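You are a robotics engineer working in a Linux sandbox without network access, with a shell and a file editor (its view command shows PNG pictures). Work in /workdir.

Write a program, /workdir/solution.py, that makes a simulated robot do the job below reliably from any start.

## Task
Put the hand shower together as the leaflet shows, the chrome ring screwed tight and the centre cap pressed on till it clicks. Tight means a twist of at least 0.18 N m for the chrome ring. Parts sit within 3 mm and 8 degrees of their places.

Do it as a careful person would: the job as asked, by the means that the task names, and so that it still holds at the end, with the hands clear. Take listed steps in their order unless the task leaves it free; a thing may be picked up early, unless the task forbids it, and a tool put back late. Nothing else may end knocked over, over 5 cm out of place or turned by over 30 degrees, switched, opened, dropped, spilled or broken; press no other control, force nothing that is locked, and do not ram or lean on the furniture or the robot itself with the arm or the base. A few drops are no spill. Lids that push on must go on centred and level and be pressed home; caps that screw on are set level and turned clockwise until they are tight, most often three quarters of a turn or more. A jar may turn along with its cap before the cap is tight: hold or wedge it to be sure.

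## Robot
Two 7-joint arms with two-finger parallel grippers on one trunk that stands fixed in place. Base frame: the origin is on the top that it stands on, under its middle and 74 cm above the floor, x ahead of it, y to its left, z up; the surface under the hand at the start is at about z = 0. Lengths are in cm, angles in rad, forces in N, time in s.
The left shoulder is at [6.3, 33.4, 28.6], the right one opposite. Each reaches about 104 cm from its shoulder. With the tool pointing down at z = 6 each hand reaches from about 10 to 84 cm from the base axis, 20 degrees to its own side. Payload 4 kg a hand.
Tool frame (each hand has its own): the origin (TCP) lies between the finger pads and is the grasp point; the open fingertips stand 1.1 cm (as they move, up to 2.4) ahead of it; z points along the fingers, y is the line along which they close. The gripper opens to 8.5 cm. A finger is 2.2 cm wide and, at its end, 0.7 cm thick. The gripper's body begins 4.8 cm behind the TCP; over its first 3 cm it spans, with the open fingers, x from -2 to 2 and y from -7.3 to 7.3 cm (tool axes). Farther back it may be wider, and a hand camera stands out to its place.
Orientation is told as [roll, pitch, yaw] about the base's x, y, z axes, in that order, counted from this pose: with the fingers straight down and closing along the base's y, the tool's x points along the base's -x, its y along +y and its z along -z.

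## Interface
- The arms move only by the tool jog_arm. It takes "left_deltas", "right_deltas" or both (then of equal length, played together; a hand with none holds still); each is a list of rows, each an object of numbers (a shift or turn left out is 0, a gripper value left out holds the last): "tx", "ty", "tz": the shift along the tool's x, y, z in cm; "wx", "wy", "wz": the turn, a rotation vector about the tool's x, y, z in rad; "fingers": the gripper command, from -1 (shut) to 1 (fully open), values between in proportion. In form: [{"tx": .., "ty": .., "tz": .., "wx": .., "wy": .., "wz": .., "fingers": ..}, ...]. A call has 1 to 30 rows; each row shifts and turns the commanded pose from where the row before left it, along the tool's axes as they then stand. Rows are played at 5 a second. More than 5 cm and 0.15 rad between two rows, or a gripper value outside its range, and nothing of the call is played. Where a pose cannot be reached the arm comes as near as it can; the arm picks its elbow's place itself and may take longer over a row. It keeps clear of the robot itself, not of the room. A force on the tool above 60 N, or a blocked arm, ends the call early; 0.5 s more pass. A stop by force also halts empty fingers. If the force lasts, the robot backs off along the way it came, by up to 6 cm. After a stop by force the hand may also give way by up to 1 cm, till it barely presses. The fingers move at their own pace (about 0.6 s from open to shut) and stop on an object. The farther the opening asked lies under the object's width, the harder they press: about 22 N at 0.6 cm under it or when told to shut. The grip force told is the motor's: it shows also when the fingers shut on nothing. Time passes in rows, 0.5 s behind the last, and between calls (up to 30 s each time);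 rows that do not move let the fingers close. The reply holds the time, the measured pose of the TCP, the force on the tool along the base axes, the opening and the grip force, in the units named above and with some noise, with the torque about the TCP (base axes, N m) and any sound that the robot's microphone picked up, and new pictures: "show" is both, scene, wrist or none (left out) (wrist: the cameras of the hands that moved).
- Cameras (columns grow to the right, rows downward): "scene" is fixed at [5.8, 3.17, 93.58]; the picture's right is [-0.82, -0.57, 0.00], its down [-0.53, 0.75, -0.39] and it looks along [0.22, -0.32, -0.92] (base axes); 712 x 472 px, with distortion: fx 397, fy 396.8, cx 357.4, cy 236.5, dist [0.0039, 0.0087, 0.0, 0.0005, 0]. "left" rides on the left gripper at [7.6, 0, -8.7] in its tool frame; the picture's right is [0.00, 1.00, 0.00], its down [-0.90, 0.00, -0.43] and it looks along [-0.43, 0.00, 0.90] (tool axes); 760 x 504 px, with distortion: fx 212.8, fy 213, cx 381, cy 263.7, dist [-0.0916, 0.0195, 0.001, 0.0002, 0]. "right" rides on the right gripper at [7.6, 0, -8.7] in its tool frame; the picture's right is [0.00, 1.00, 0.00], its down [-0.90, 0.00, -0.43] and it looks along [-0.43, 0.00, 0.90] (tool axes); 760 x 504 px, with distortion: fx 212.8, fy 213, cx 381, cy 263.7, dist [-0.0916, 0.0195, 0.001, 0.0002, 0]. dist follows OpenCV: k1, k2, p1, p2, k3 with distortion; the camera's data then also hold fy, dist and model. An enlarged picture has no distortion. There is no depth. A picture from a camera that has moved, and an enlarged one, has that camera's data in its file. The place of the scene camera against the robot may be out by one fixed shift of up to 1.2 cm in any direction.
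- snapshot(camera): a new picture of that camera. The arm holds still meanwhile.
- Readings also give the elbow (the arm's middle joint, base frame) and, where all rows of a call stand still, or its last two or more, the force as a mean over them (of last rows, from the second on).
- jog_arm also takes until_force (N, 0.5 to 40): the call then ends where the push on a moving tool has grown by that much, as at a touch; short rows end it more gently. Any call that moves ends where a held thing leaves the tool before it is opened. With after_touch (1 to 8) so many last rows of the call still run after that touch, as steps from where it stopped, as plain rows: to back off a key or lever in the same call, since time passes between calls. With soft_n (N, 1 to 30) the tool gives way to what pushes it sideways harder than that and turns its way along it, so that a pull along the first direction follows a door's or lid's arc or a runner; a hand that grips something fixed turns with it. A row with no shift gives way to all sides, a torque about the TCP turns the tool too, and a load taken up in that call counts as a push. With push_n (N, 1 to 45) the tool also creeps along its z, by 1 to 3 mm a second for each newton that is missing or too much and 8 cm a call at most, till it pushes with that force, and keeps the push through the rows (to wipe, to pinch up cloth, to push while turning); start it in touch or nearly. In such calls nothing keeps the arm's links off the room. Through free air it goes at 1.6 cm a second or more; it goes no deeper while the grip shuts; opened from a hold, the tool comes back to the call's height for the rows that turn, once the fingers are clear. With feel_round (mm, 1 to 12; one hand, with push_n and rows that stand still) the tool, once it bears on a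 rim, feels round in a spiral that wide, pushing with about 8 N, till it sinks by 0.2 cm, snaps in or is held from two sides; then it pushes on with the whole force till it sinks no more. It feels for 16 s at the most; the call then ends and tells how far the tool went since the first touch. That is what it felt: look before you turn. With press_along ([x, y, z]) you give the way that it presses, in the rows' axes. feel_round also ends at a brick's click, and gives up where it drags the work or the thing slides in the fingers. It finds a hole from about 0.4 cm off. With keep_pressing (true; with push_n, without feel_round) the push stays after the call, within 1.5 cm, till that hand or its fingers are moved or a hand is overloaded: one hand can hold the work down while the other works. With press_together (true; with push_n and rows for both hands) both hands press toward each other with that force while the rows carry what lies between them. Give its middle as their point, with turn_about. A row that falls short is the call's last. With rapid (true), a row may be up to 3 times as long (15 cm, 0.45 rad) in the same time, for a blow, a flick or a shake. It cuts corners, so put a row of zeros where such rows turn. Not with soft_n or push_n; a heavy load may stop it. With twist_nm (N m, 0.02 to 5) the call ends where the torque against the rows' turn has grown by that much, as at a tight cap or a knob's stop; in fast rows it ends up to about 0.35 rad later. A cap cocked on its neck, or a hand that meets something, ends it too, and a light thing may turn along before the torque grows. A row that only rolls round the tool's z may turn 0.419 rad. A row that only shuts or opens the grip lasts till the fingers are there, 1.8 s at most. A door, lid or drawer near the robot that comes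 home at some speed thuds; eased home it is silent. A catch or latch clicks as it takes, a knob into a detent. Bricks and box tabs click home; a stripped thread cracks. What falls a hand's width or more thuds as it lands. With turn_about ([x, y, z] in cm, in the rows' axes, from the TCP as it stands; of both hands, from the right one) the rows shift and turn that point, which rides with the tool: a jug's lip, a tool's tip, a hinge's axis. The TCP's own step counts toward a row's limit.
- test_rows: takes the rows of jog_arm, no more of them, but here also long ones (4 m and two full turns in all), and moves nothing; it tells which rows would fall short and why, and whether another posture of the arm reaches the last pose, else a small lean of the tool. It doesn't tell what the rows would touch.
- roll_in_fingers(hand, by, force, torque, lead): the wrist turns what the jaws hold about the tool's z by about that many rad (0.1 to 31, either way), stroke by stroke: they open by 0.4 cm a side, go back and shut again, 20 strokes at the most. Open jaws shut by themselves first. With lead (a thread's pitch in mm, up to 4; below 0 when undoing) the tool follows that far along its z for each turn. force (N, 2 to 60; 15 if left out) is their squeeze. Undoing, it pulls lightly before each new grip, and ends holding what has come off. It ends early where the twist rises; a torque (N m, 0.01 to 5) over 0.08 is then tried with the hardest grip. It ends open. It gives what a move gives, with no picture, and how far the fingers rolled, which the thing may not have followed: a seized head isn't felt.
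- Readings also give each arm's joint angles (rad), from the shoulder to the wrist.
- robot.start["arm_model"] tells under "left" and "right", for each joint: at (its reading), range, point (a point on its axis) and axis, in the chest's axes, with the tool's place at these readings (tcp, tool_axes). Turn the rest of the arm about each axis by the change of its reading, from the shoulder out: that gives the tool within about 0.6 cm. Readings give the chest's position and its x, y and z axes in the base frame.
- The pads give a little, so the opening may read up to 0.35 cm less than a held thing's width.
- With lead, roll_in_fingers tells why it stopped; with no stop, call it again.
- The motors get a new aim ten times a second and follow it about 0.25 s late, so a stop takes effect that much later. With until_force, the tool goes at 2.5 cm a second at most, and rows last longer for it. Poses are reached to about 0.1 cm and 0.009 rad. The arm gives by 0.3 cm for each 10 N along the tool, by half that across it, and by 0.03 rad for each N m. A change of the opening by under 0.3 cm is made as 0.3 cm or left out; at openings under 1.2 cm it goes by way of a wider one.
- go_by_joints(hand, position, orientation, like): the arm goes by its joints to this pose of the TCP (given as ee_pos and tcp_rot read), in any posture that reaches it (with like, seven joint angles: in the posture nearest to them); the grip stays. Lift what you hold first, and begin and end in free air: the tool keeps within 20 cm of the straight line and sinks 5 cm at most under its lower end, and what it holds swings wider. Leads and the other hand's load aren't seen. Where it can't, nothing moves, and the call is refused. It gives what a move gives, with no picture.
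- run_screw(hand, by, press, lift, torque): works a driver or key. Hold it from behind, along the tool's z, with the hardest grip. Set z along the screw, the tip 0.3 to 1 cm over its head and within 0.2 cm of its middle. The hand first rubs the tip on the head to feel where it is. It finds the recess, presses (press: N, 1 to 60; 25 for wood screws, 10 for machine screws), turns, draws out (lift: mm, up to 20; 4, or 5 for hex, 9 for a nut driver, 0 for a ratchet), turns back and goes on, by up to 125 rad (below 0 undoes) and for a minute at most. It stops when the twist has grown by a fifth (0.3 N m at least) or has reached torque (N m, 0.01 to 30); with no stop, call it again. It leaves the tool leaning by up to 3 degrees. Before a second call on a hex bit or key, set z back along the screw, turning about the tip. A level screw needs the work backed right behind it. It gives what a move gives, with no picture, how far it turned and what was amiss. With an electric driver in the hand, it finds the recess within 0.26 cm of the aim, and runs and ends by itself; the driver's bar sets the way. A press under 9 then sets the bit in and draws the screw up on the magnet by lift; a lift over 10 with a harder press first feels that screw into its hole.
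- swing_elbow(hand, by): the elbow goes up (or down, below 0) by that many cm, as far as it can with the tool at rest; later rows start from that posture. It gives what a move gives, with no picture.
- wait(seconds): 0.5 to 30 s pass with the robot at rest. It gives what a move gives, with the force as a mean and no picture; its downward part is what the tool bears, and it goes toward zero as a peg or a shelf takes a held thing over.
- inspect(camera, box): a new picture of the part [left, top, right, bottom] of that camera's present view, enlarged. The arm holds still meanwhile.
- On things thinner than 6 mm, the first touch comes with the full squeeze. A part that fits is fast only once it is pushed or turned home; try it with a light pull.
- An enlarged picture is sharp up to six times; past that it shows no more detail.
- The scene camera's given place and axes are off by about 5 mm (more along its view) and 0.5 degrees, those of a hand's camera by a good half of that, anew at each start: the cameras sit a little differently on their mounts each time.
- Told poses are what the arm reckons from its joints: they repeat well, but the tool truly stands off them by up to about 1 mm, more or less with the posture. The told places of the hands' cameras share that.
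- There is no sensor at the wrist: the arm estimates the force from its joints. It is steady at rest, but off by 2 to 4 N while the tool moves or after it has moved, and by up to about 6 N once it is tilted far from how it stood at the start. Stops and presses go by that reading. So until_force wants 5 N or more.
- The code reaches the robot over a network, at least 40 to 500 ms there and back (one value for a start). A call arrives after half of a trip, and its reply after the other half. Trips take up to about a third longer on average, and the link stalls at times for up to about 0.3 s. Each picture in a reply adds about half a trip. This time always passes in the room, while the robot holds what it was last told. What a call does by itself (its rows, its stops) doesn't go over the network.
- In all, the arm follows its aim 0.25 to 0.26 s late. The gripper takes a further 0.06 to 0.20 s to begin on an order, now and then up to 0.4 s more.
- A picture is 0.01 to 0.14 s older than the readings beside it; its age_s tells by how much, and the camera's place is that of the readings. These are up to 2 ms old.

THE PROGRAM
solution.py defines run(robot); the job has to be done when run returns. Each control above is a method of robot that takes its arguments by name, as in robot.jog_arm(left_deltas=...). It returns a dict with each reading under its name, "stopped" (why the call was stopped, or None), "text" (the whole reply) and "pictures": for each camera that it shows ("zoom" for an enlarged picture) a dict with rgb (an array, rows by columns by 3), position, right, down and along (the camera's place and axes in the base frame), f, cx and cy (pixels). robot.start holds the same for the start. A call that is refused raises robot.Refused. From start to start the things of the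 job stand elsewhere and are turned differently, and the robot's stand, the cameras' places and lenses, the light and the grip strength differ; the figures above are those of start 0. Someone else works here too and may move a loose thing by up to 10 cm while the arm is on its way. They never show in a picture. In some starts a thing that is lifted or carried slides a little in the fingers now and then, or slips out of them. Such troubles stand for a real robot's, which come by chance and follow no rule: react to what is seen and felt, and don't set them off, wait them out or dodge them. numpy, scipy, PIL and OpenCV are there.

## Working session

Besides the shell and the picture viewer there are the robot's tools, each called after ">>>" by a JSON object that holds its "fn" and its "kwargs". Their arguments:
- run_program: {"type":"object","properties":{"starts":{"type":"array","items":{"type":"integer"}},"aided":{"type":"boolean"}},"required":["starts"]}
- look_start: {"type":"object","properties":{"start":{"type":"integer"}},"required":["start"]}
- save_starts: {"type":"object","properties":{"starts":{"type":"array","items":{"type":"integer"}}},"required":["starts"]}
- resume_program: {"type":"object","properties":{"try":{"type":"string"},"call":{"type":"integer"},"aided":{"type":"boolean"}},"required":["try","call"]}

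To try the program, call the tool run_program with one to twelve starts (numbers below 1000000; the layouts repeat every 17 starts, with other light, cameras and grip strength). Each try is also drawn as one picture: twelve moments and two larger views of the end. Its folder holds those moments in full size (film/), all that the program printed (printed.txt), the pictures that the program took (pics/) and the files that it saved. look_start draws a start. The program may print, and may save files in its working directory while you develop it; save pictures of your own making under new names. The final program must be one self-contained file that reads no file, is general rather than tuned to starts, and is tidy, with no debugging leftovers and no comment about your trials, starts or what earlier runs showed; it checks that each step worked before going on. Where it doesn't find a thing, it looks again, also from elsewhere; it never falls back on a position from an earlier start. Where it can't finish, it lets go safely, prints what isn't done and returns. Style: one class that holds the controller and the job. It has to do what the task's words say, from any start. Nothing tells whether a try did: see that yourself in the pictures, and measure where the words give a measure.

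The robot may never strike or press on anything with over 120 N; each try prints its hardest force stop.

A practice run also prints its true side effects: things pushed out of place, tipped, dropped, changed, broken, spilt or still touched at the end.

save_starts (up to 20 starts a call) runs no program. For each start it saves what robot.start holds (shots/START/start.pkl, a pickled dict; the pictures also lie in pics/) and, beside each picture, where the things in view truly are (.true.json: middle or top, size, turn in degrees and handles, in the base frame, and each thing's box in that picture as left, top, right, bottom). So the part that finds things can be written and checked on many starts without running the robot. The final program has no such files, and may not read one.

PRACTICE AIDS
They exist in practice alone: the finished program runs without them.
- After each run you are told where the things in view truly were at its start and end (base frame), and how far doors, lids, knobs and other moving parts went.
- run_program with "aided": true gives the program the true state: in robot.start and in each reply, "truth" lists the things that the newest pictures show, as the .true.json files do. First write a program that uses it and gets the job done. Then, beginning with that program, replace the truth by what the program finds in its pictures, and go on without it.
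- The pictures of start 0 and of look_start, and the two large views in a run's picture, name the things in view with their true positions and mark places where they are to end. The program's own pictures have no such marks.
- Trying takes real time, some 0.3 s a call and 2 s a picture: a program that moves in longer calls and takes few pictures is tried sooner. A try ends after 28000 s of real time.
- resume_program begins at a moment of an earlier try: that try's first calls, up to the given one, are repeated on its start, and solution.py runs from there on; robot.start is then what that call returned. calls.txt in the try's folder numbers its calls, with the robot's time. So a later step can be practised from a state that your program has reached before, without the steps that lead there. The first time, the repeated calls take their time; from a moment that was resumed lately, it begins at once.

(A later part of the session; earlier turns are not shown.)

```bash
cd /workdir && sed -n 1060,1405p main.py
```

```text
            raise RuntimeError(f'the {name} is no longer where it was seen')
        return seen

    def grasp(self, hand, name, grip, play):
        """Shuts the fingers, which have to stop at the part's width, give or take the play."""
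        width = self.set_fingers(hand, PARTS[name].width - 0.6)
        if abs(width - PARTS[name].width) > play:
            raise RuntimeError(f'the fingers missed the {name}')
        self.held[hand] = SimpleNamespace(name=name, width=width, grip=grip.copy(), balls=[])
        return self.held[hand]

    def take(self, hand, name, grip):
        """Goes to a part, looks at it on the way down and shuts the fingers on it."""
        part = PARTS[name]
        pose = self.unwound(hand, holding(self.place[name], grip))
        self.travel(hand, raised(pose, HOVER), [pose])
        self.set_fingers(hand, part.width + FINGER_PLAY * (1 + (name == HANDLE)))
        place = self.trail = self.place.pop(name)
        if name != HANDLE:
            place = self.sight(hand, name, place)
            pose = self.unwound(hand, holding(place, grip))
        self.move(hand, raised(pose, HOVER), raised(pose, part.height - part.bite + 0.6))
        if name != HANDLE:
            view = self.close_up(hand, place, part.radius + 0.6)
            if self.match(view, self.tones(view), part, place[:3], 0.4)[1] < 0.45:
                raise RuntimeError(f'the {name} is no longer under the fingers')
        if self.lower(hand, pose[2] + 0.1, 0.3) > pose[2] + 0.4:
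            self.stuck[hand].append(pose)
            raise RuntimeError(f'the fingers met something on the way down to the {name}')
        self.settle(hand, pose, 0.06)
        load = self.grasp(hand, name, grip, 0.3)
        position, axes = self.measured(hand)
        load.grip[[0, 2]] = ((place[:3] - position) @ axes)[[0, 2]]
        self.place[name] = place

    def pick_up(self, hand, name, grip):
        self.take(hand, name, grip)
        load, pose = self.held[hand], self.aim[hand]
        for x, y, radius, _ in self.outline(name):
            middle = np.array([x, y, self.place[name][2] - PARTS[name].height + radius / 2])
            centres = (middle + radius / 2 * unit(np.arange(6) * np.pi / 3) - pose[:3]) @ tool_axes(pose)
            load.balls += [(*centre, radius / 2) for centre in centres]
        del self.place[name]
        self.lift(hand, CARRY)

    def check_load(self, hand):
        load = self.held[hand]
        if load:
            self.trail = self.aim[hand]
            if self.state[hand + '_width'] < load.width - 0.3 or 'left the tool' in (self.state['stopped'] or ''):
                self.held[hand] = None
                raise RuntimeError(f'the {load.name} slipped out of the fingers')

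    def release(self, hand):
        load, self.held[hand] = self.held[hand], None
        self.set_fingers(hand, max(load.width + 0.7 + 2 * (load.name == HANDLE), 1.25))
        self.back_off(hand)

    def set_down(self, hand, goal):
        load = self.held[hand]
        pose = self.unwound(hand, holding(goal, load.grip))
        self.travel(hand, raised(pose, CARRY + abs(pose[4])), [raised(pose, HOVER), pose])
        self.lower(hand, pose[2] - 0.3)
        self.release(hand)

    def rescue(self, name, centre, axis):
        """Takes a part that lies askew, lifts it clear and lays it on a free spot."""
        part, self.trail = PARTS[name], centre
        cost, hand, pose, grip, goal = self.rescue_plan(name, centre, axis)
        if cost > 300:
            raise RuntimeError(f'there is no room to take the {name}')
        size = np.hypot(part.radius, part.height / 2)
        self.travel(hand, raised(pose, HOVER), [pose])
        self.set_fingers(hand, part.width + FINGER_PLAY)
        self.move(hand, raised(pose, size + 1))
        self.lower(hand, pose[2], 0.3)
        load = self.grasp(hand, name, grip, 0.35)
        load.balls = [(*(centre - pose[:3]) @ tool_axes(pose), size)]
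        on_head = length(centre[:2] - self.place[HANDLE][:2]) < size + 1
        self.lift(hand, max(CARRY, on_head * (POST_TOP + size + 0.5 - centre[2])))
        self.set_down(hand, goal)

    def recover(self, name):
        """Seeks a lost part, and lays it down anew till it lies level and top up."""
        part = PARTS[name]
        for _ in range(5):
            centre, axis, views = self.seek(name)
            axis = self.top_end(views, part, centre, axis)
            if axis[2] > 0 and part.radius * length(axis[:2]) < 0.25:
                height = part.height + RACK_TOP * (name in (SEAL, PLATE) and centre[2] > 0.8)
                place = self.lies_flat(views, part, np.array([*centre[:2], height, 0]), 0.6)
                if place is not None and abs(centre[2] + part.height / 2 - height) < 0.4:
                    self.place[name] = place
                    return
            self.rescue(name, centre, axis)
        raise RuntimeError(f'the {name} does not come to lie flat')

    def locate_head(self, hand):
        """Measures the head from right above. Tells whether it is still there; if not, the handle is sought."""
        known = self.place[HANDLE]
        head = np.array([*known[:2], self.top.height, known[3]])
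        view = self.close_up(hand, head, 3.9)
        head = hole = self.measure(view, self.top, head, 1.2)
        if head is not None and WHEEL not in self.done:
            part, height = (PARTS[STRAINER], 4.0) if STRAINER in self.done else (HOLE, head[2])
            hole = self.measure(view, part, np.array([*self.seats(STRAINER, head)[0, :2], height, 0]), 0.45)
            if hole is not None:
                known[3] += wrap(bearing(hole - head) - known[3])
        if hole is None:
            self.find_handle()
            return False
        known[:2] = head[:2]
        return True

    def handiest(self, name, poses, hands):
        """The one of the hands that does best at the head, and the index of its best pose there."""
        head = self.place[HANDLE]
        cost = np.array([self.effort(hand, name, poses, head) + 0.03 * length(head[:3] - self.aim[hand][:3])
                         + 0.3 * abs(self.unwound(hand, poses)[:, 3] - self.aim[hand][3]) for hand in hands])
        if cost.min() > 60:
            raise RuntimeError('the head is out of reach')
        which, index = np.unravel_index(cost.argmin(), cost.shape)
        return hands[which], index

    def over_head(self, height):
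        """The handiest hand for the head, and its upright pose there with the TCP at that height."""
        poses = grid(*self.place[HANDLE][:2, None], [height], np.arange(24) * np.pi / 12, [0])
        hand, index = self.handiest(CAP, poses, list(SIDE))
        return hand, self.unwound(hand, poses[index])

    def approach_head(self, hand):
        """Carries the load to the head and measures that. Returns the seat for the load."""
        load = self.held[hand]
        for _ in range(3):
            poses = holding(self.seats(load.name, self.place[HANDLE]), load.grip)
            index = self.handiest(load.name, poses, [hand])[1]
            pose = self.unwound(hand, poses[index])
            self.travel(hand, self.looking_down(hand, pose, self.place[HANDLE]), [raised(pose, HOVER), pose])
            if self.locate_head(hand):
                return self.seats(load.name, self.place[HANDLE])[index]
        raise RuntimeError('the head cannot be made out')

    def measure_load(self, hand):
        """Looks how the part sits in the fingers now."""
        load, (position, axes) = self.held[hand], self.measured(hand)
        expected = np.append(position + axes @ load.grip[:3], bearing(axes[:, 0]) - load.grip[3])
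        view = self.close_up(hand, expected, PARTS[load.name].radius + 0.8)
        seen = self.measure(view, PARTS[load.name], expected, 0.7, 0.58 if load.name == SEAL else 0.45)
        if seen is None or length((seen - expected)[:2]) > 0.35:
            raise RuntimeError(f'the {load.name} has shifted in the fingers')
        axes = view.tool[1]
        load.grip[:4] = *(seen[:3] - view.tool[0]) @ axes, load.grip[3] + np.clip(expected[3] - seen[3], -0.2, 0.2)

    def put_on(self, hand):
        """Brings the load onto its seat and lets go of it there."""
        load = self.held[hand]
        name, part = load.name, PARTS[load.name]
        seat = self.approach_head(hand)
        pose = self.unwound(hand, holding(seat, load.grip))
        self.move(hand, raised(pose, HOVER), raised(pose, POST_TOP + 0.6 - part.seat))
        self.measure_load(hand)
        pose = self.unwound(hand, holding(seat, load.grip))
        self.settle(hand, raised(pose, part.entry + 0.4 - part.seat))
        pose[2] += SEAL_DROP * (name == SEAL)
        high = self.lower(hand, pose[2] - 0.4 * (name != SEAL)) - pose[2]
        for feel in ({}, {'feel_round': 1.5}, {'feel_round': 3}):
            if high > (0.45 if feel else 0.2) and name != SEAL:
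                self.press(hand, [{}] * 10, push_n=8, press_along=list(-tool_axes(pose)[2]), **feel)
                high = self.aim[hand][2] - pose[2]
        if high > 0.5:
            raise RuntimeError(f'the {name} stops {high:.1f} cm above its seat')
        self.release(hand)

    def seen_on_seat(self, name):
        """Looks whether a part lies on its seat: from above and, where its height may be wrong, also from aside."""
        part, head = PARTS[name], self.place[HANDLE]
        goal, views = self.seats(name, head)[0], []
        hand, pose = self.over_head(max(goal[2] - 1.5, 4.5))
        stands = [raised(pose, HOVER)] * (name not in (SEAL, STRAINER)) + [self.looking_down(hand, pose, head)]
        for stand in stands:
            self.travel(hand, stand)
            views.append(self.close_up(hand, goal, part.radius + 1))
        if name == DISC:  # the strainer fills its side hole
            part = describe(name, part.radius, part.height, part.colour, part.rims[:1])
        seen = self.lies_flat(views, part, goal, 0.5)
        if seen is None or name in (CHAMBER, PLATE) and abs(seen[3] - goal[3]) > 0.13:
            return False
        if name == SEAL:  # dark all round, and close to the white neck
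            rings = seen[:3] + np.array([[[2.3]], [[2.72]]]) * unit(np.arange(48) * np.pi / 24) + [[[0, 0, 0.7]], [[0] * 3]]
            neck, seal = self.sample(views[0], self.tones(views[0]).mean(-1), rings)
            if np.median(neck - seal) < 1.35 or np.mean(neck < np.median(neck) - 0.5) > 0.15:
                return False
        if name != STRAINER:
            head[:2] = seen[:2]
        return True

    def seated(self, name):
        """Whether a part is on its seat. The seal ring, which may hang on the neck, is also pressed down."""
        seen = self.seen_on_seat(name)
        return seen if name != SEAL else self.press_seal() and (seen or self.seen_on_seat(name))

    def press_seal(self):
        """Goes down with a fingertip on each side of the neck. Tells whether they get as low as the seal ring lies."""
        hand, pose = self.over_head(SEAL_TOP + fingertip(5.35))
        self.travel(hand, raised(pose, HOVER))
        self.set_fingers(hand, 5.35)
        self.lower(hand, pose[2] + 1.4, 0.5)
        if not self.state['stopped']:
            self.settle(hand, raised(pose, 1.4))
            self.lower(hand, pose[2] - 0.1)
        high = self.measured(hand)[0][2] - pose[2]
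        self.lift(hand, HOVER - high)
        return high < 0.25

    def press_cap(self):
        """Presses on the cap with shut fingers, harder and harder, till it clicks."""
        hand, pose = self.over_head(PARTS[CAP].seat + PARTS[CAP].height + fingertip(0))
        self.travel(hand, raised(pose, 3))
        self.set_fingers(hand, 0)
        self.settle(hand, raised(pose, 0.8), 0.08)
        self.lower(hand, pose[2] - 0.4)
        clicked = any(self.press(hand, [{}] * 8, push_n=force).get('heard') for force in (15, 25, 35, 45, 45))
        self.back_off(hand)
        if not clicked:
            raise RuntimeError(f'the {CAP} did not click')

    def screw_ring(self):
        """One hand holds the shaft; the other turns the ring clockwise, stroke by stroke, till it is tight."""
        self.find_handle()
        _, hand, (first, last), hold = self.screw_plan(self.place[HANDLE])
        self.take(OTHER[hand], HANDLE, hold)
        self.travel(hand, raised(first, HOVER))
        self.set_fingers(hand, 7.4)
        ring = np.array([*first[:2], self.top.height, 0])
        ring = self.measure(self.close_up(hand, ring, 4.2), self.top, ring, 1.4)
        if ring is None:
            raise RuntimeError(f'the {RING} cannot be made out')
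        first[:2] = last[:2] = self.place[HANDLE][:2] = ring[:2]
        self.move(hand, raised(first, HOVER), raised(first, 2.5))
        self.lower(hand, first[2], 0.3)
        turned, sunk, stops = 0, 0, 0
        while stops < 2 and turned < 25:
            self.settle(hand, raised(first, -sunk), 0.06)
            self.set_fingers(hand, PARTS[RING].width - 0.8)
            start = self.measured(hand)[0][2]
            rows = [{'wz': 0.05}] * 8 if stops else [{'wz': 0.15}] * int((first[3] - last[3]) / 0.15)
            self.aim[hand] = (first + last) / 2
            stopped = self.press(hand, rows, push_n=6, twist_nm=TIGHT_NM)['stopped']
            turned, sunk = turned + first[3] - self.aim[hand][3], sunk + start - self.aim[hand][2]
            stops = stops + 1 if 'torque' in (stopped or '') else 0
            self.set_fingers(hand, 6.9)
        self.back_off(hand)
        self.release(OTHER[hand])
        if stops < 2:
            raise RuntimeError(f'the {RING} does not get tight')
        self.top.height -= THREAD_SINK

    # ----------------------------------------------------------------- the job

    def shift(self, hand, name, grip, goal):
        self.pick_up(hand, name, grip)
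        self.set_down(hand, goal)
        self.place[name] = goal.copy()

    def arrange_handle(self):
        """Moves the handle to a better place if the job cannot be done well where it lies."""
        if HANDLE in self.place and self.work_cost(self.place[HANDLE]) < 8:
            return
        self.find_handle()
        goals = self.free_places(HANDLE, 60)
        costs = np.array([self.work_cost(goal) for goal in goals])
        detour, hand, grip, goal = self.plan(HANDLE, goals[costs < costs.min() + 1.5])
        if costs.min() + detour / 4 + 3 < self.work_cost(self.place[HANDLE]):
            self.shift(hand, HANDLE, grip, goal)

    def bring(self, name):
        """Picks a part up and puts it on, by way of a handier spot on the table where that is needed."""
        if name not in self.place:
            self.recover(name)
        cost, hand, grip, _ = self.plan(name, self.seats(name, self.place[HANDLE]), self.place[HANDLE])
        if cost > 12:
            detour, helper, first_grip, spot = self.plan(name, self.free_places(name, 5))
            if detour + 6 < cost:
                self.shift(helper, name, first_grip, spot)
                cost, hand, grip, _ = self.plan(name, self.seats(name, self.place[HANDLE]), self.place[HANDLE])
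        if cost > 100:
            raise RuntimeError(f'there is no room to take the {name}')
        self.pick_up(hand, name, grip)
        self.put_on(hand)

    def fit(self, name):
        """Puts a part on, unless it came down on its seat in a mishap."""
        if name in self.place or not self.seated(name):
            self.bring(name)
            if not self.seated(name):
                raise RuntimeError(f'the {name} is not on its seat')
        if name == CAP:
            self.press_cap()
        if name in (DISC, CHAMBER, PLATE, RING):
            self.top = on_top(PARTS[name], PARTS[name].seat + PARTS[name].height)

    def free_hands(self):
        """Gets both hands empty and off the work. A part that is carried is laid on the table."""
        for hand in SIDE:
            load, width = self.held[hand], self.state[hand + '_width']
            if load and (load.name in self.place or width < load.width - 0.3):
                self.held[hand] = None
            if not self.held[hand]:
                self.set_fingers(hand, max(width + 1, 1.25))
            if self.aim[hand][2] < 12:
                self.back_off(hand)
        for hand, load in self.held.items():
            if load:
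                goals = self.free_places(load.name, 10)
                self.set_down(hand, goals[self.effort(hand, load.name, holding(goals, load.grip)).argmin()])

    def insist(self, step, *arguments):
        """Does a step. After a mishap it frees the hands and begins the step again."""
        for attempt in range(ATTEMPTS):
            try:
                if attempt:
                    self.free_hands()
                return step(*arguments)
            except (RuntimeError, self.robot.Refused) as mishap:
                print(f'Mishap: {mishap}.')
        raise RuntimeError('too many mishaps in one step')

    def run(self):
        try:
            self.insist(self.survey)
            for hand in SIDE:
                self.insist(self.calibrate, hand)
            self.insist(self.arrange_handle)
            for name in STEPS:
                self.insist(self.fit, name)
                if name == RING:
                    self.insist(self.screw_ring)
                self.done.append(name)
        except Exception as reason:  # whatever went wrong, the hands have to let go
            print(f'Giving up: {reason}. Not done: {", ".join(STEPS[len(self.done):])}.')
        with suppress(RuntimeError, self.robot.Refused):
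            self.free_hands()


def run(robot):
    ShowerAssembly(robot).run()
```

```bash
cd /workdir && cat dbg.py stub.py ed.py rep.py exp_drop.py t_fall.py t_space.py t_junk.py
```

```text
import sys,pickle,traceback,numpy as np,cv2
sys.path.insert(0,'/workdir')
import main
from main import *
np.set_printoptions(precision=2,suppress=True,linewidth=200)
OUT=None; ELB=[]; CUR=[]
def print(*a):
    global OUT
    OUT=OUT or open('dbg.txt','w'); OUT.write(' '.join(map(str,a))+'\n'); OUT.flush()
def mp(*a):
    e=sys.exc_info()[1]
    if CUR: CUR.append(0); pickle.dump({k:v for k,v in vars(CUR[0]).items() if k not in('robot','log','state')}|{'state':{k:v for k,v in CUR[0].state.items() if k!='pictures'}},open(f'mishap{len(CUR)-1}.pkl','wb'))
    print('PRINT',*a,'' if e is None else ' < '.join(f'{f.name}:{f.lineno}' for f in traceback.extract_tb(e.__traceback__)[::-1] if 'main' in f.filename))
    __import__('builtins').print(*[str(x)[:110] for x in a])
main.print=mp
class Spy:
    def __init__(s,robot): s._r=robot; s.T={}; s.n=0; s.start=robot.start; s.Refused=robot.Refused; s.t=0; s.note(robot.start); s.pics=0
    def note(s,r):
        for t in r.get('truth',None) or []: s.T[t['name']]=dict(t,at=s.n)
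        s.t=r.get('time',s.t)
    def __getattr__(s,k):
        f=getattr(s._r,k)
        def g(**kw):
            r=f(**kw); s.n+=1; s.note(r); s.pics+=len(r.get('pictures') or {})
            if r.get('heard'): print(f'   [{s.n}] HEARD',r['heard'])
            if r.get('stopped') and 'as much as was asked' not in r['stopped']: print(f'   [{s.n}] STOPPED',r['stopped'][:170])
            return r
        return g
class Dbg(ShowerAssembly):
    def __init__(s,robot):
        super().__init__(Spy(robot)); s.log=[]
    def tr(s,name):
        t=s.robot.T.get('shower handle' if name in(HANDLE,'side hole') else name)
        if t is None: return None
        c=np.array(t['centre'],float); a=np.radians(t['yaw'])
        if name in(HANDLE,'side hole'): return np.array([*(c-(8.05+1.35*(name!=HANDLE))*unit(a))[:2],3,a+np.pi]),t
        return np.array([*c[:2],t['foot_top_z'][1]-.2*(name==SEAL),a+np.pi*(name==DISC)]),t
    def cmp(s,name,p):
        q=s.tr(name)
        if q is None or p is None: return ''
        d=p-q[0]; d[3]=np.degrees(wrap(d[3],2*np.pi if name==HANDLE else PARTS[name].period)) if name==HANDLE or name in PARTS and PARTS[name].marks else 0
        return f'err {d} tilt {q[1]["tilt"]}'+(' (old)' if q[1]['at']<s.robot.n else '')
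    def say(s,*a): print(f'[{s.robot.n} t{s.robot.t:.0f}]',*a)
    def shoot(s,hand,box):
        v=super().shoot(hand,box); v.n=s.robot.n; v.hand=hand
        s.log.append(dict(vars(v),rgb=cv2.imencode('.jpg',v.rgb,[1,97])[1],T=dict(s.robot.T),calls=[],by=sys._getframe(2).f_code.co_name+'/'+sys._getframe(1).f_code.co_name)); return v
    def match(s,*a):
        r=super().match(*a); s.scores.append(round(float(r[1]),2)); return r
    scores=[]
    def measure(s,view,part,guess,search,*a,**k):
        by=sys._getframe(1).f_code.co_name; name=part.name
        p=super().measure(view,part,guess,search,*a,**k)
        if by!='measure':
            s.log[-1]['calls'].append((by,part,guess.copy(),search,a,p))
            if by!='calibrate' and not (by=='scan' and p is None and max(s.scores)<.5) or p is None and by!='scan': s.say('  ',by,name,s.scores,p,'moved %.2f'%length((p-guess)[:2]) if p is not None else guess,s.cmp(name,p))
            s.scores=[]
        return p
    def calibrate(s,hand):
        super().calibrate(hand); x=s.camera_error[hand]; s.say('calibrated',hand,x[:3],x[3:6]*1000)
    def truth(s,name):
        t=s.robot.T.get(name); return t and f"true {t['centre']} tilt {t['tilt']} foot {t['foot_top_z'][0]}"+(' (old)' if t['at']<s.robot.n else '')
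    def pose_in_space(s,views,part,guess,eye):
        r=super().pose_in_space(views,part,guess,eye); s.say('  POSE',part.name,'%.2f'%r[0],r[1],r[2],'guess',guess,s.truth(part.name)); return r
    def rescue_plan(s,name,centre,axis):
        r=super().rescue_plan(name,centre,axis); s.say('RESCUE',name,centre,'tilt %.0f'%np.degrees(np.arccos(axis[2])),s.truth(name),'cost %.0f'%r[0],r[1],r[2][2:],'end %.2f'%r[3][4],r[4][:2]); return r
    def recover(s,name):
        super().recover(name); s.say('RECOVERED',name,s.place[name],s.truth(name))
    def grasp(s,hand,name,*a):
        try: return super().grasp(hand,name,*a)
        finally: s.t_grip=s.robot.t; s.say('  grasp width',s.state[hand+'_width'])
    def seen_on_seat(s,name):
        r=super().seen_on_seat(name); s.say('  seat',name,r,'' if r else 'NOTSEATED',s.truth(name)); return r
    def find(s,names,near=()):
        s.say('find',list(names)); super().find(names,near)
        for n in names: s.say('  found',n,s.place[n],s.cmp(n,s.place[n]))
    def overlook(s,spot,*a):
        h=super().overlook(spot,*a); s.say(' overlook',spot,h,s.aim[h]); return h
    def jog(s,hand,rows,**o):
        r=super().jog(hand,rows,**o)
        if s.leaflet is not None:
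            el=np.array(r[hand+'_elbow'],float); c=s.body(hand,s.aim[hand][None])[0][0]; m=c[-4]
            ELB.append((hand,s.robot.n,s.aim[hand].copy(),el,m,np.array(r[hand+'_joint angles']),s.wall.copy(),s.measured(hand)[0]))
            if 'short' in r['text'] or 'clear of' in r['text']: s.say('TEXT',s.aim[hand],np.array(r[hand+'_joint angles']),[l for l in r['text'].split('\n') if 'short' in l or 'clear of' in l])
            if s.room_distance(el)<10 and length(el-s.last_el.get(hand,0))>1 or r['stopped'] and 'blocked' in r['stopped']: s.say('      elbow',hand,el,'model',m,'room %.1f'%s.room_distance(el),'aim',s.aim[hand],np.array(r[hand+'_joint angles'])); s.last_el[hand]=el
        return r
    last_el={}
    def map_room(s,v):
        r=super().map_room(v); s.say('room',r,s.leaflet,s.wall); return r
    def parking(s,hand,k):
        for p in super().parking(hand,k): s.say(' parking',hand,p); yield p
    def take(s,hand,name,grip):
        s.say('take',hand,name,grip); super().take(hand,name,grip); s.t_grip=s.robot.t; s.say(' took',s.held[hand].grip,s.held[hand].width,s.aim[hand],s.state[hand+'_ft_force'])
    def set_down(s,hand,goal):
        s.say('set_down',hand,goal); super().set_down(hand,goal)
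    def measure_load(s,hand):
        g=s.held[hand].grip.copy(); super().measure_load(hand); s.say(' load change',s.held[hand].grip-g)
    def lower(s,hand,to,*a):
        z=super().lower(hand,to,*a); s.say('   lower to %.2f got %.2f'%(to,z),s.state[hand+'_ft_force'],'TOUCH' if s.state['stopped'] else ''); return z
    def press(s,hand,rows,**o):
        r=super().press(hand,rows,**o); s.say('   press',o.get('push_n'),s.aim[hand],s.state[hand+'_ft_force'],s.state[hand+'_wrist_torque'],s.state[hand+'_width']); return r
    def free_hands(s):
        s.say('free_hands',{k:(t['centre'],t['tilt'],t['yaw']) for k,t in s.robot.T.items() if t['tilt']>3}); super().free_hands()
    def fit(s,name):
        s.say('=== fit',name); super().fit(name)
        T=s.robot.T; h=T['shower handle']['yaw']
        s.say('TURNS after',name,'handle',h,{k.split()[-1]:round(float(np.degrees(wrap(np.radians(T[k]['yaw']-h),PARTS[k].period)))) for k in (DISC,CHAMBER,PLATE) if k in s.done+[name]},'z',T[name]['centre'][2],'tilt',T[name]['tilt'])
    def straighten(s,hand):
        m=s.body(hand,s.aim[hand][None])[0][0,-4]; a=length(m-s.state[hand+'_elbow']); q=s.state[hand+'_joint angles'][2]; t=s.robot.t; n=s.robot.n
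        super().straighten(hand); s.say('     straighten',hand,'%.1f -> %.1f q3 %.2f -> %.2f dt %.1f calls %d'%(a,length(m-s.state[hand+'_elbow']),q,s.state[hand+'_joint angles'][2],s.robot.t-t,s.robot.n-n),s.measured(hand)[0]-s.aim[hand][:3])
    def check_load(s,hand):
        if s.held[hand] and 'left the tool' in (s.state['stopped'] or ''): s.say('SLIP',s.held[hand].name,s.aim[hand],'since grip %.1f s'%(s.robot.t-s.t_grip))
        super().check_load(hand)
def go(robot,fn=None):
    global OUT
    OUT=None; ELB.clear(); d=Dbg(robot); CUR[:]=[d]
    try: (fn or Dbg.run)(d)
    except Exception as e: d.say(' < '.join(f'{f.name}:{f.lineno}' for f in traceback.extract_tb(e.__traceback__)[::-1] if 'main' in f.filename)); main.print('CRASH',repr(e))
    d.say('end; pictures',d.robot.pics)
    pickle.dump(d.log,open('log.pkl','wb')); pickle.dump(ELB,open('elb.pkl','wb'))
import sys; sys.path.insert(0,'/workdir')
from dbg import go
def run(robot): go(robot)
class Ed:
    def __init__(s,f='/workdir/main.py'): s.f=f; s.t=open(f).read()
    def rep(s,a,b):
        assert s.t.count(a)==1,(s.t.count(a),a)
        s.t=s.t.replace(a,b)
    def span(s,a,b,new):
        assert s.t.count(a)==1,(s.t.count(a),a)
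        i=s.t.index(a); j=s.t.index(b,i) if b else len(s.t)
        s.t=s.t[:i]+new+s.t[j:]
    def save(s): open(s.f,'w').write(s.t); compile(s.t,s.f,'exec')
import sys,glob,re
for d in sorted(glob.glob(f'/workdir/runs/{sys.argv[1]}_*'),key=lambda d:int(d.split('start')[1])):
    L=open(d+'/dbg.txt').read().split('\n'); print('---',d.split('/')[-1],L[-2])
    last=None
    for i,l in enumerate(L):
        show='RESCUE' in l or 'RECOVERED' in l or 'NOTSEATED' in l or 'DROP' in l or 'PRINT' in l or 'SLIP' in l or 'TEXT' in l or ('free_hands' in l and '{}' not in l) or 'blocked' in l or 'force' in l and 'STOPPED' in l
        m=re.search(r'elbow.*room ([\d.]+)',l)
        if m and float(m.group(1))<8.5: show=True
        m=re.search(r'load change \[(.*)\]',l)
        if m and max(abs(float(x)) for x in m.group(1).split())>.2: show=True; l=L[i-1]+' | '+l
        m=re.search(r'measure_load.*tilt (\d+)',l)
        if m and int(m.group(1))>2: show=True
        if 'TURNS after centre' in l and max(abs(int(x)) for x in re.findall(r"': (-?\d+)",l))>3: show=True
        l=re.sub(r'\s+',' ',l); l=re.sub(r' < (fit|insist):.*','',l)
        if show and l!=last: print(l[:200]); last=l
import sys; sys.path.insert(0,'/workdir')
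from dbg import *
def drop(s,name,kind,rng):
    part=PARTS[name]; H=s.place[HANDLE]
    cost,hand,grip,goal=s.plan(name,s.free_places(name,8))
    s.pick_up(hand,name,grip)
    for k in range(200):
        lean=rng.uniform(0,.4)
        if kind=='head': xy=H[:2]+rng.uniform(.5,4.5)*unit(rng.uniform(0,7))[:2]; z=rng.uniform(8.5,10)
        elif kind=='shaft': xy=H[:2]-rng.uniform(5,15)*unit(H[3])[:2]+rng.normal(size=2); z=rng.uniform(4.5,7)
        elif kind=='rack': xy=s.rack[rng.integers(2)]+rng.normal(size=2)*2; z=rng.uniform(3,6)
        else: xy=goal[:2]+rng.normal(size=2)*2; z=rng.uniform(4,8); lean=rng.uniform(.6,1.45)
        g=grip.copy(); g[4]=lean
        pose=s.unwound(hand,holding(np.array([*xy,z+part.height,rng.uniform(0,7)]),g))
        if s.clearance(hand,np.array([pose,raised(pose,4)]),part.width+1).min()>0.3: break
    else: pose=s.aim[hand]
    s.travel(hand,pose); s.held[hand]=None; s.set_fingers(hand,part.width+1.5); s.robot.wait(seconds=1.5); s.lift(hand,4)
    return pose
def pictures(s,name,pose):
    h=s.overlook(pose[:2]); s.shoot(h,CLEAR_VIEW); s.log[-1]['by']='over '+name; s.log[-1]['known']={k:v.copy() for k,v in s.place.items()}; s.log[-1]['room']=s.leaflet,s.wall,s.rack,pose
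    t=s.tr(name)[1]
    if t['at']<s.robot.n: s.say('NOT IN VIEW',name); return
    c=np.array(t['centre'])+np.random.normal(size=3)*[.8,.8,0]; c[2]=1.5; views=[]
    for k in range(3):
        h=s.overlook(c,24,views); views.append(s.close_up(h,c,6.5)); s.log[-1]['by']='close '+name; s.log[-1]['guess']=c
    s.say('RESULT',name,s.tr(name)[1])
def exp(s):
    s.survey()
    for h in SIDE: s.calibrate(h)
    rng=np.random.default_rng(int(abs(s.state['left_ee_pos'][0]*1e4+s.robot.t*1e3)))
    kinds=rng.permutation(['head','head','shaft','rack','rack','free','free','free'])
    for name,kind in zip([SEAL,PLATE,*rng.permutation([STRAINER,DISC,WHEEL,CHAMBER,RING,CAP])],kinds):
        try:
            s.say('DROP',name,kind); pictures(s,str(name),drop(s,str(name),kind,rng))
        except RuntimeError as e:
            main.print(e)
            try: s.free_hands()
            except RuntimeError: pass
def run(robot): go(robot,exp)
import pickle,glob,cv2,numpy as np,sys
from types import SimpleNamespace as NS
def view(e): return NS(**{**e,'rgb':cv2.imdecode(e['rgb'],1)})
def cases(run='038'):
    out=[]
    for d in sorted(glob.glob(f'/workdir/runs/{run}_*')):
        L=pickle.load(open(d+'/log.pkl','rb'))
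        for i,e in enumerate(L):
            if e['by'].startswith('over ') and i+3<len(L) and L[i+3]['by'].startswith('close '):
                name=e['by'][5:]; out.append(NS(run=d.split('/')[-1],name=name,over=view(e),close=[view(x) for x in L[i+1:i+4]],t=L[i+3]['T'][name]))
    return out
if __name__=='__main__':
    from mont import mont
    C=cases(); print(len(C))
    ims=[]
    for k,c in enumerate(C):
        odd=c.t['tilt']>3 or c.t['foot_top_z'][0]>.05
        if odd:
            im=c.close[0].rgb[...,::-1].copy(); cv2.putText(im,f"{k} {c.name.split()[-1]} t{c.t['tilt']} z{c.t['centre'][2]}",(5,50),0,1.6,(0,255,255),3); ims.append(im)
    print(len(ims)); mont(ims,'v/a.png',7,230,0.8)
import sys,time,pickle,numpy as np,cv2
import main
from main import *
from t_fall import cases
np.set_printoptions(precision=2,suppress=True,linewidth=200)
class S(ShowerAssembly):
    def __init__(s,c,name):
        s.random=np.random.default_rng(SEED); s.top=PARTS[HANDLE]; s.place={k:v for k,v in c.over.known.items() if k!=name}
        s.leaflet,s.wall=c.over.room[:2]
SEED=0
def start(s,c,part):
    g=s.unproject(c.over,s.project(c.over,np.array(c.t['centre'],float)),part.height)
    g[:2]+=s.random.normal(size=2)*0.25*part.radius
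    return g
def pos(k):
    c=C[k]; s=S(c,c.name); part=PARTS[c.name]; g=start(s,c,part); t=time.time()
    sc,p,ax=s.pose_in_space(c.close,part,g,c.over.position); t=time.time()-t
    ax=s.top_end(c.close,part,p,ax)
    tilt=np.degrees(np.arccos(ax[2])); tt=c.t['tilt']; e=p-c.t['centre']
    if c.name in REVERSIBLE: tt=min(tt,180-tt)
    bad=length(e)>.35 or abs(tilt-tt)>10
    fl=s.lies_flat(c.close,part,s.on_or_off_rack(c.close[0],part,np.append(g,0),2),2)
    return f"{k} {c.name.split()[0]} t{c.t['tilt']} f{c.t['foot_top_z'][0]} e{length(e):.2f} {tilt-tt:.0f} sc {sc:.2f} {'' if fl is None else 'FLAT'} {'BAD' if bad else ''}"
def neg(a):
    k,name=a; c=C[k]; s=S(c,name); part=PARTS[name]
    s.place[c.name]=np.array([*c.t['centre'][:2],c.t['foot_top_z'][1],0])
    sc,p,ax=s.pose_in_space(c.close,part,start(s,c,part),c.over.position)
    t=c.close[-1].T[name]
    return name,(0 if length(p-t['centre'])<1 else round(float(sc),2),k,c.name.split()[0],round(float(length(p-c.t['centre'])),1))
if __name__=='__main__':
    import multiprocessing as mp,os
    cv2.setNumThreads(1); SEED=int(os.environ.get('SEED',0))
    C=cases()
    with mp.Pool(2) as P:
        if sys.argv[1]=='pos':
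            for i,l in enumerate(P.map(pos,sorted([k for k in range(len(C)) if len(sys.argv)<3 or C[k].name.split()[0] in sys.argv[2:]],key=lambda k:C[k].name))): print('%-50s'%l,end='\n' if i%3==2 else '')
        else:
            R=P.map(neg,[(k,n) for n in STEPS for k in range(STEPS.index(n)%3,len(C),3) if C[k].name!=n])
            for n in STEPS: print(n,sorted([r for m,r in R if m==n])[::-1][:6])
from t_space import *
from t_fall import view
import glob,os
from types import SimpleNamespace as NS
def triples(d):
    L=pickle.load(open(d+'/log.pkl','rb')); M=pickle.load(open(sorted(glob.glob(d+'/mishap*.pkl'))[2],'rb')); out=[]; wide=None; cur=[]
    for e in L:
        if e['by'].endswith('/seek'): wide=e; cur=[]
        elif e['by']=='seek/close_up':
            cur.append(e)
            if len(cur)==3: out.append((wide,cur,M)); cur=[]
    return out
def aimed(vs):
    A=np.zeros((3,3)); b=np.zeros(3)
    for v in vs:
        d=normalised(np.append((np.array(v.rgb.shape[1::-1])/2-v.middle)/v.focal,1)@v.axes.T); P=np.eye(3)-np.outer(d,d); A+=P; b+=P@v.position
    return np.linalg.solve(A,b)
def job(a):
    k,name=a; wide,cur,M=J[k]; s=S(NS(over=NS(known=M['place'],room=(M['leaflet'],M['wall']))),name); s.top=M['top']
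    vs=[view(e) for e in cur]; g=aimed(vs); g[2]=PARTS[name].height
    sc,p,ax=s.pose_in_space(vs,PARTS[name],g,wide['position'])
    t=cur[-1]['T'][name]
    if length(p-t['centre'])<1.5: return name,(0,)
    return name,(round(float(sc),2),k,p.round(0).astype(int).tolist(),int(np.degrees(np.arccos(abs(ax[2])))))
if __name__=='__main__':
    import multiprocessing as mp
    cv2.setNumThreads(1)
    J=triples('runs/039_start54')[::3][:45]+triples('runs/039_start57')[::2]; print(len(J))
    names=[n for n in STEPS if n.split()[0] in sys.argv[1:]]
    with mp.Pool(2) as P: R=P.map(job,[(k,n) for n in names for k in range(len(J))])
    for n in names: print(n,sorted([r for m,r in R if m==n])[::-1][:7])
```

```bash
cd /workdir && cp main.py main_v5.py && grep -h "lies_flat\|<listcomp>" runs/039_start4[79]/dbg.txt | cut -c1-150 | head -60; grep -n "RESCUE\|missed\|POSE centre" runs/039_start4[79]/dbg.txt | cut -c1-230 | head -40
```

```text
[106 t146]    lies_flat seal ring [0.83, 0.66] [36.16 17.97  2.2   1.13] moved 0.05 err [-44.44  30.27   0.9    0.  ] tilt 0
[115 t162]    lies_flat seal ring [0.66] [36.19 17.96  2.2   1.13] moved 0.03 err [-44.41  30.26   0.9    0.  ] tilt 0
[129 t184]    lies_flat seal ring [0.94] [ 80.65 -12.24   1.3    0.  ] moved 0.06 err [0.05 0.06 0.   0.  ] tilt 0
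[129 t184]    lies_flat seal ring [0.94] [ 80.6  -12.27   1.3    0.  ] moved 0.00 err [-0.    0.03  0.    0.  ] tilt 0
[129 t184]    lies_flat seal ring [0.94] [ 80.61 -12.24   1.3    0.  ] moved 0.04 err [0.01 0.06 0.   0.  ] tilt 0
[172 t248]    lies_flat seal ring [0.71] [36.34 18.01  2.2   1.11] moved 0.12 err [ 0.04 -0.09  0.    0.  ] tilt 0
[206 t297]    lies_flat inlet strainer [0.98] [36.8  19.18  3.97  1.12] moved 0.01 err [ 0.   -0.02 -0.03  0.  ] tilt 0
[234 t341]    lies_flat diverter disc [0.99, 0.99] [36.08 18.03  4.    1.12] moved 0.10 err [-0.02 -0.07  0.   -0.06] tilt 0
[234 t341]    lies_flat diverter disc [1.0, 0.99] [36.07 18.05  4.    1.11] moved 0.12 err [-0.03 -0.05  0.   -0.22] tilt 0
[280 t414]    lies_flat pulse wheel [0.23] None [36.09 18.04  4.9   1.11] 
[280 t414]    lies_flat pulse wheel [0.44] None [36.09 18.04  4.9   1.11] 
[296 t440]    lies_flat pulse wheel [0.8] [44.14 -7.67  0.9  -0.24] moved 0.07 err [-0.06  0.03  0.    0.  ] tilt 0
[296 t440]    lies_flat pulse wheel [0.79] [44.16 -7.67  0.9  -0.24] moved 0.04 err [-0.04  0.03  0.    0.  ] tilt 0
[296 t440]    lies_flat pulse wheel [0.78] [44.19 -7.7   0.9  -0.24] moved 0.04 err [-0.01  0.    0.    0.  ] tilt 0
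[323 t481]    lies_flat pulse wheel [0.5] None [36.13 18.01  4.9   1.11] 
[323 t481]    lies_flat pulse wheel [0.83] [36.17 18.07  4.9   1.12] moved 0.07 err [-0.03 -0.03  0.   -0.  ] tilt 0
[331 t488]    lies_flat pulse wheel [0.49] None [36.13 18.01  4.9   1.11] 
[331 t488]    lies_flat pulse wheel [0.84] [36.17 18.07  4.9   1.12] moved 0.07 err [-0.03 -0.03  0.    0.  ] tilt 0
[340 t500]    lies_flat pulse wheel [0.29] None [36.2  18.05  0.9   0.  ] 
[340 t500]    lies_flat pulse wheel [0.25] None [36.2  18.05  0.9   0.  ] 
[340 t500]    lies_flat pulse wheel [0.71] None [36.2  18.05  0.9   0.  ] 
[363 t546]    lies_flat pulse wheel [0.81] [39.97  0.08  0.9  -0.16] moved 0.04 err [-0.03 -0.02  0.    0.  ] tilt 0
[363 t546]    lies_flat pulse wheel [0.77] [39.99  0.08  0.9  -0.16] moved 0.04 err [-0.01 -0.02  0.    0.  ] tilt 0
[363 t546]    lies_flat pulse wheel [0.79] [40.    0.07  0.9  -0.16] moved 0.05 err [ 0.   -0.03  0.    0.  ] tilt 0
[392 t586]    lies_flat pulse wheel [0.5] [36.21 18.04  4.9   1.12] moved 0.11 err [ 0.01 -0.06  0.   -0.  ] tilt 0
[392 t586]    lies_flat pulse wheel [0.85] [36.21 18.06  4.9   1.12] moved 0.12 err [ 0.01 -0.04  0.   -0.  ] tilt 0
[410 t609]    lies_flat spray chamber [0.94, 0.4] None [36.21 18.05  5.3   1.11] 
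[410 t609]    lies_flat spray chamber [0.92] None [36.21 18.05  5.3   1.11] 
[422 t627]    lies_flat spray chamber [0.98, 0.11] [53.9  -5.76  1.3   1.22] moved 0.03 err [-0.    0.04  0.    0.  ] tilt 0
[422 t627]    lies_flat spray chamber [0.99, 0.08] [53.86 -5.76  1.3   1.22] moved 0.02 err [-0.04  0.04  0.    0.  ] tilt 0
[422 t627]    lies_flat spray chamber [0.99, 0.13] [53.87 -5.8   1.3   1.22] moved 0.03 err [-0.03 -0.    0.    0.  ] tilt 0
[449 t666]    lies_flat spray chamber [0.87, 0.14] [36.12 18.05  5.3   1.12] moved 0.03 err [-0.08 -0.05  0.    0.  ] tilt 0
[449 t666]    lies_flat spray chamber [0.98, 0.15] [36.11 18.05  5.3   1.12] moved 0.03 err [-0.09 -0.05  0.    0.  ] tilt 0
[479 t709]    lies_flat nozzle plate [0.88] [36.37 18.04  5.75  1.12] moved 0.24 err [-0.03 -0.06 -0.05  0.  ] tilt 0
[479 t709]    lies_flat nozzle plate [0.97] [36.37 18.04  5.75  1.12] moved 0.23 err [-0.03 -0.06 -0.05  0.  ] tilt 0
[508 t748]    lies_flat chrome ring [0.33] None [36.38 18.07  6.55  1.11] 
[508 t748]    lies_flat chrome ring [0.25] None [36.38 18.07  6.55  1.11] 
[518 t762]    lies_flat chrome ring [0.91, 0.11] [48.07  8.13  3.7   0.  ] moved 0.05 err [-0.03 -0.07  0.    0.  ] tilt 0
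[518 t762]    lies_flat chrome ring [0.93, 0.06] [48.12  8.1   3.7   0.  ] moved 0.05 err [ 0.02 -0.1   0.    0.  ] tilt 0
[518 t762]    lies_flat chrome ring [0.97, 0.02] [48.07  8.14  3.7   0.  ] moved 0.04 err [-0.03 -0.06  0.    0.  ] tilt 0
[536 t788]    lies_flat chrome ring [0.92, 0.33] None [36.38 18.07  6.55  1.11] 
[536 t788]    lies_flat chrome ring [0.26] None [36.38 18.07  6.55  1.11] 
[547 t804]    lies_flat chrome ring [0.96, 0.02] [48.46  7.72  3.7   0.  ] moved 0.08 err [-0.04 -0.08  0.    0.  ] tilt 0
[547 t804]    lies_flat chrome ring [0.91, 0.06] [48.48  7.79  3.7   0.  ] moved 0.03 err [-0.02 -0.01  0.    0.  ] tilt 0
[547 t804]    lies_flat chrome ring [0.95, 0.02] [48.49  7.78  3.7   0.  ] moved 0.01 err [-0.01 -0.02  0.    0.  ] tilt 0
[573 t849]    lies_flat chrome ring [0.86, 0.11] [36.25 17.98  6.55  1.11] moved 0.16 err [ 0.05 -0.02  0.05  0.  ] tilt 0
[573 t849]    lies_flat chrome ring [0.91, -0.04] [36.2  17.93  6.55  1.11] moved 0.22 err [ 0.   -0.07  0.05  0.  ] tilt 0
[702 t1051]    lies_flat centre cap [0.81, 0.16] [36.28 17.79  7.2   1.09] moved 0.04 err [-0.02 -0.01  0.    0.  ] tilt 0
[702 t1051]    lies_flat centre cap [0.99, 0.07] [36.29 17.79  7.2   1.09] moved 0.06 err [-0.01 -0.01  0.    0.  ] tilt 0
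[134 t181]    lies_flat seal ring [0.79] [49.08 17.87  2.2   1.76] moved 0.07 err [-0.02 -0.03  0.    0.  ] tilt 0
[175 t247]    lies_flat inlet strainer [0.97] [48.64 19.32  3.97  1.77] moved 0.14 err [-0.06  0.02 -0.03  0.  ] tilt 0
[206 t296]    lies_flat diverter disc [0.97, 0.99] [48.75 17.92  4.    1.78] moved 0.19 err [-0.05  0.02  0.   -0.08] tilt 0
[206 t296]    lies_flat diverter disc [0.99, 0.98] [48.74 17.93  4.    1.77] moved 0.20 err [-0.06  0.03  0.   -0.62] tilt 0
[238 t338]    lies_flat pulse wheel [0.5] [48.49 17.84  4.9   1.78] moved 0.25 err [-0.11  0.04  0.    0.  ] tilt 0
[238 t338]    lies_flat pulse wheel [0.81] [48.49 17.82  4.9   1.78] moved 0.26 err [-0.11  0.02  0.    0.  ] tilt 0
[262 t372]    lies_flat spray chamber [0.89, 0.15] [48.28 17.76  5.3   1.78] moved 0.24 err [-0.12  0.06  0.    0.  ] tilt 0
[262 t372]    lies_flat spray chamber [0.98, 0.15] [48.29 17.74  5.3   1.78] moved 0.24 err [-0.11  0.04  0.    0.  ] tilt 0
[298 t424]    lies_flat nozzle plate [0.89] [48.36 17.56  5.75  1.78] moved 0.08 err [-0.04 -0.04 -0.05  0.  ] tilt 0
[298 t424]    lies_flat nozzle plate [0.98] [48.38 17.58  5.75  1.78] moved 0.07 err [-0.02 -0.02 -0.05  0.  ] tilt 0
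[327 t472]    lies_flat chrome ring [0.91, 0.1] [48.27 17.65  6.55  1.79] moved 0.06 err [-0.03  0.05  0.05  0.  ] tilt 0
runs/039_start47/dbg.txt:43:PRINT Mishap: the fingers missed the seal ring. grasp:1054 < take:1077 < pick_up:1083 < bring:1334 < fit:1340 < insist:1369
runs/039_start47/dbg.txt:183:[340 t500] RESCUE pulse wheel [36.2  18.05  4.44] tilt 2 true [36.2, 18.1, 4.5] tilt 0 foot 4.0 cost 13 right [6.49 1.01 0.15] end 0.12 [40.  0.]
runs/039_start49/dbg.txt:202:[420 t639]   POSE centre cap 0.91 [90.22 -7.41  0.7 ] [-0.34  0.94 -0.06] guess [89.59 -7.32  1.2 ] true [90.3, -7.4, 0.8] tilt 86 foot -0.1
runs/039_start49/dbg.txt:204:[420 t639] RESCUE centre cap [90.22 -7.41  0.7 ] tilt 87 true [90.3, -7.4, 0.8] tilt 86 foot -0.1 cost 1 right [2.87 0.35 0.6 ] end 0.60 [44. -8.]
runs/039_start49/dbg.txt:207:PRINT Mishap: the fingers missed the centre cap. grasp:1054 < rescue:1123 < recover:1141 < bring:1325 < fit:1340 < insist:1369
runs/039_start49/dbg.txt:218:[444 t677]   POSE centre cap 0.89 [90.22 -7.34  0.67] [-0.31  0.95 -0.04] guess [89.91 -7.56  1.2 ] true [90.3, -7.3, 0.8] tilt 86 foot -0.1
runs/039_start49/dbg.txt:220:[444 t677] RESCUE centre cap [90.22 -7.34  0.67] tilt 88 true [90.3, -7.3, 0.8] tilt 86 foot -0.1 cost 1 right [2.84 0.31 0.6 ] end 0.60 [44. -8.]
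runs/039_start49/dbg.txt:223:PRINT Mishap: the fingers missed the centre cap. grasp:1054 < rescue:1123 < recover:1141 < bring:1325 < fit:1340 < insist:1369
runs/039_start49/dbg.txt:234:[467 t714]   POSE centre cap 0.97 [90.23 -7.3   0.69] [ 0.31 -0.95  0.03] guess [89.63 -7.25  1.2 ] true [90.3, -7.3, 0.8] tilt 86 foot -0.1
runs/039_start49/dbg.txt:236:[467 t714] RESCUE centre cap [90.23 -7.3   0.69] tilt 88 true [90.3, -7.3, 0.8] tilt 86 foot -0.1 cost 1 right [2.85 0.32 0.6 ] end 0.60 [44. -8.]
runs/039_start49/dbg.txt:239:PRINT Mishap: the fingers missed the centre cap. grasp:1054 < rescue:1123 < recover:1141 < bring:1325 < fit:1340 < insist:1369
runs/039_start49/dbg.txt:251:[492 t754]   POSE centre cap 0.99 [90.22 -7.15  0.75] [-0.31  0.95 -0.05] guess [89.38 -7.35  1.2 ] true [90.3, -7.1, 0.8] tilt 86 foot -0.1
runs/039_start49/dbg.txt:253:[492 t754] RESCUE centre cap [90.22 -7.15  0.75] tilt 87 true [90.3, -7.1, 0.8] tilt 86 foot -0.1 cost 1 right [2.92 0.32 0.6 ] end 0.60 [44. -8.]
runs/039_start49/dbg.txt:256:PRINT Mishap: the fingers missed the centre cap. grasp:1054 < rescue:1123 < recover:1141 < bring:1325 < fit:1340 < insist:1369
runs/039_start49/dbg.txt:266:[514 t789]   POSE centre cap 0.73 [90.16 -7.07  0.68] [ 0.43 -0.05  0.9 ] guess [90.28 -6.95  1.2 ] true [90.3, -7.0, 0.8] tilt 86 foot -0.1
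runs/039_start49/dbg.txt:267:[514 t789]   POSE centre cap 0.73 [90.16 -7.07  0.65] [ 0.41 -0.04  0.91] guess [90.28 -6.95  1.2 ] true [90.3, -7.0, 0.8] tilt 86 foot -0.1
runs/039_start49/dbg.txt:268:[514 t789]   POSE centre cap 0.89 [90.26 -7.1   0.73] [ 0.29 -0.95  0.09] guess [90.28 -6.95  1.2 ] true [90.3, -7.0, 0.8] tilt 86 foot -0.1
runs/039_start49/dbg.txt:270:[514 t789] RESCUE centre cap [90.26 -7.1   0.73] tilt 85 true [90.3, -7.0, 0.8] tilt 86 foot -0.1 cost 1 right [2.79 0.82 0.75] end -0.60 [44. -8.]
runs/039_start49/dbg.txt:273:PRINT Mishap: the fingers missed the centre cap. grasp:1054 < rescue:1123 < recover:1141 < bring:1325 < fit:1340 < insist:1369
runs/039_start49/dbg.txt:284:[538 t834]   POSE centre cap 0.78 [90.37 -6.89  0.84] [ 0.04  0.09 -1.  ] guess [90.44 -6.84  1.2 ] true [90.6, -6.8, 0.8] tilt 86 foot -0.1
runs/039_start49/dbg.txt:285:[538 t834]   POSE centre cap 1.00 [90.45 -6.84  0.72] [ 0.71 -0.7   0.03] guess [90.44 -6.84  1.2 ] true [90.6, -6.8, 0.8] tilt 86 foot -0.1
runs/039_start49/dbg.txt:287:[538 t834] RESCUE centre cap [90.45 -6.84  0.72] tilt 92 true [90.6, -6.8, 0.8] tilt 86 foot -0.1 cost 2 left [ 2.78 -0.52  0.75] end -0.60 [40.  0.]
runs/039_start49/dbg.txt:299:[566 t896]   POSE centre cap 1.05 [39.2   1.43  0.73] [-0.09  0.02 -1.  ] guess [39.19  1.47  1.2 ] true [39.3, 1.4, 0.6] tilt 180 foot 0.0
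runs/039_start49/dbg.txt:301:[566 t896] RESCUE centre cap [39.2   1.43  0.73] tilt 175 true [39.3, 1.4, 0.6] tilt 180 foot 0.0 cost 2 right [ 2.9   2.93 -0.6 ] end 1.40 [36.  0.]
runs/039_start49/dbg.txt:314:[595 t954]   POSE centre cap 0.96 [25.02  5.47  0.61] [-0.32 -0.94 -0.08] guess [24.94  5.46  1.2 ] true [25.0, 5.5, 0.8] tilt 86 foot -0.4
runs/039_start49/dbg.txt:316:[595 t954] RESCUE centre cap [25.02  5.47  0.61] tilt 86 true [25.0, 5.5, 0.8] tilt 86 foot -0.4 cost 1 right [ 2.8   1.25 -0.3 ] end 1.19 [36.  0.]
runs/039_start49/dbg.txt:328:[618 t1000]   POSE centre cap 1.20 [34.08  0.99  0.6 ] [ 0.02 -0.    1.  ] guess [34.02  1.08  1.2 ] true [34.1, 1.1, 0.6] tilt 0 foot 0.0
```

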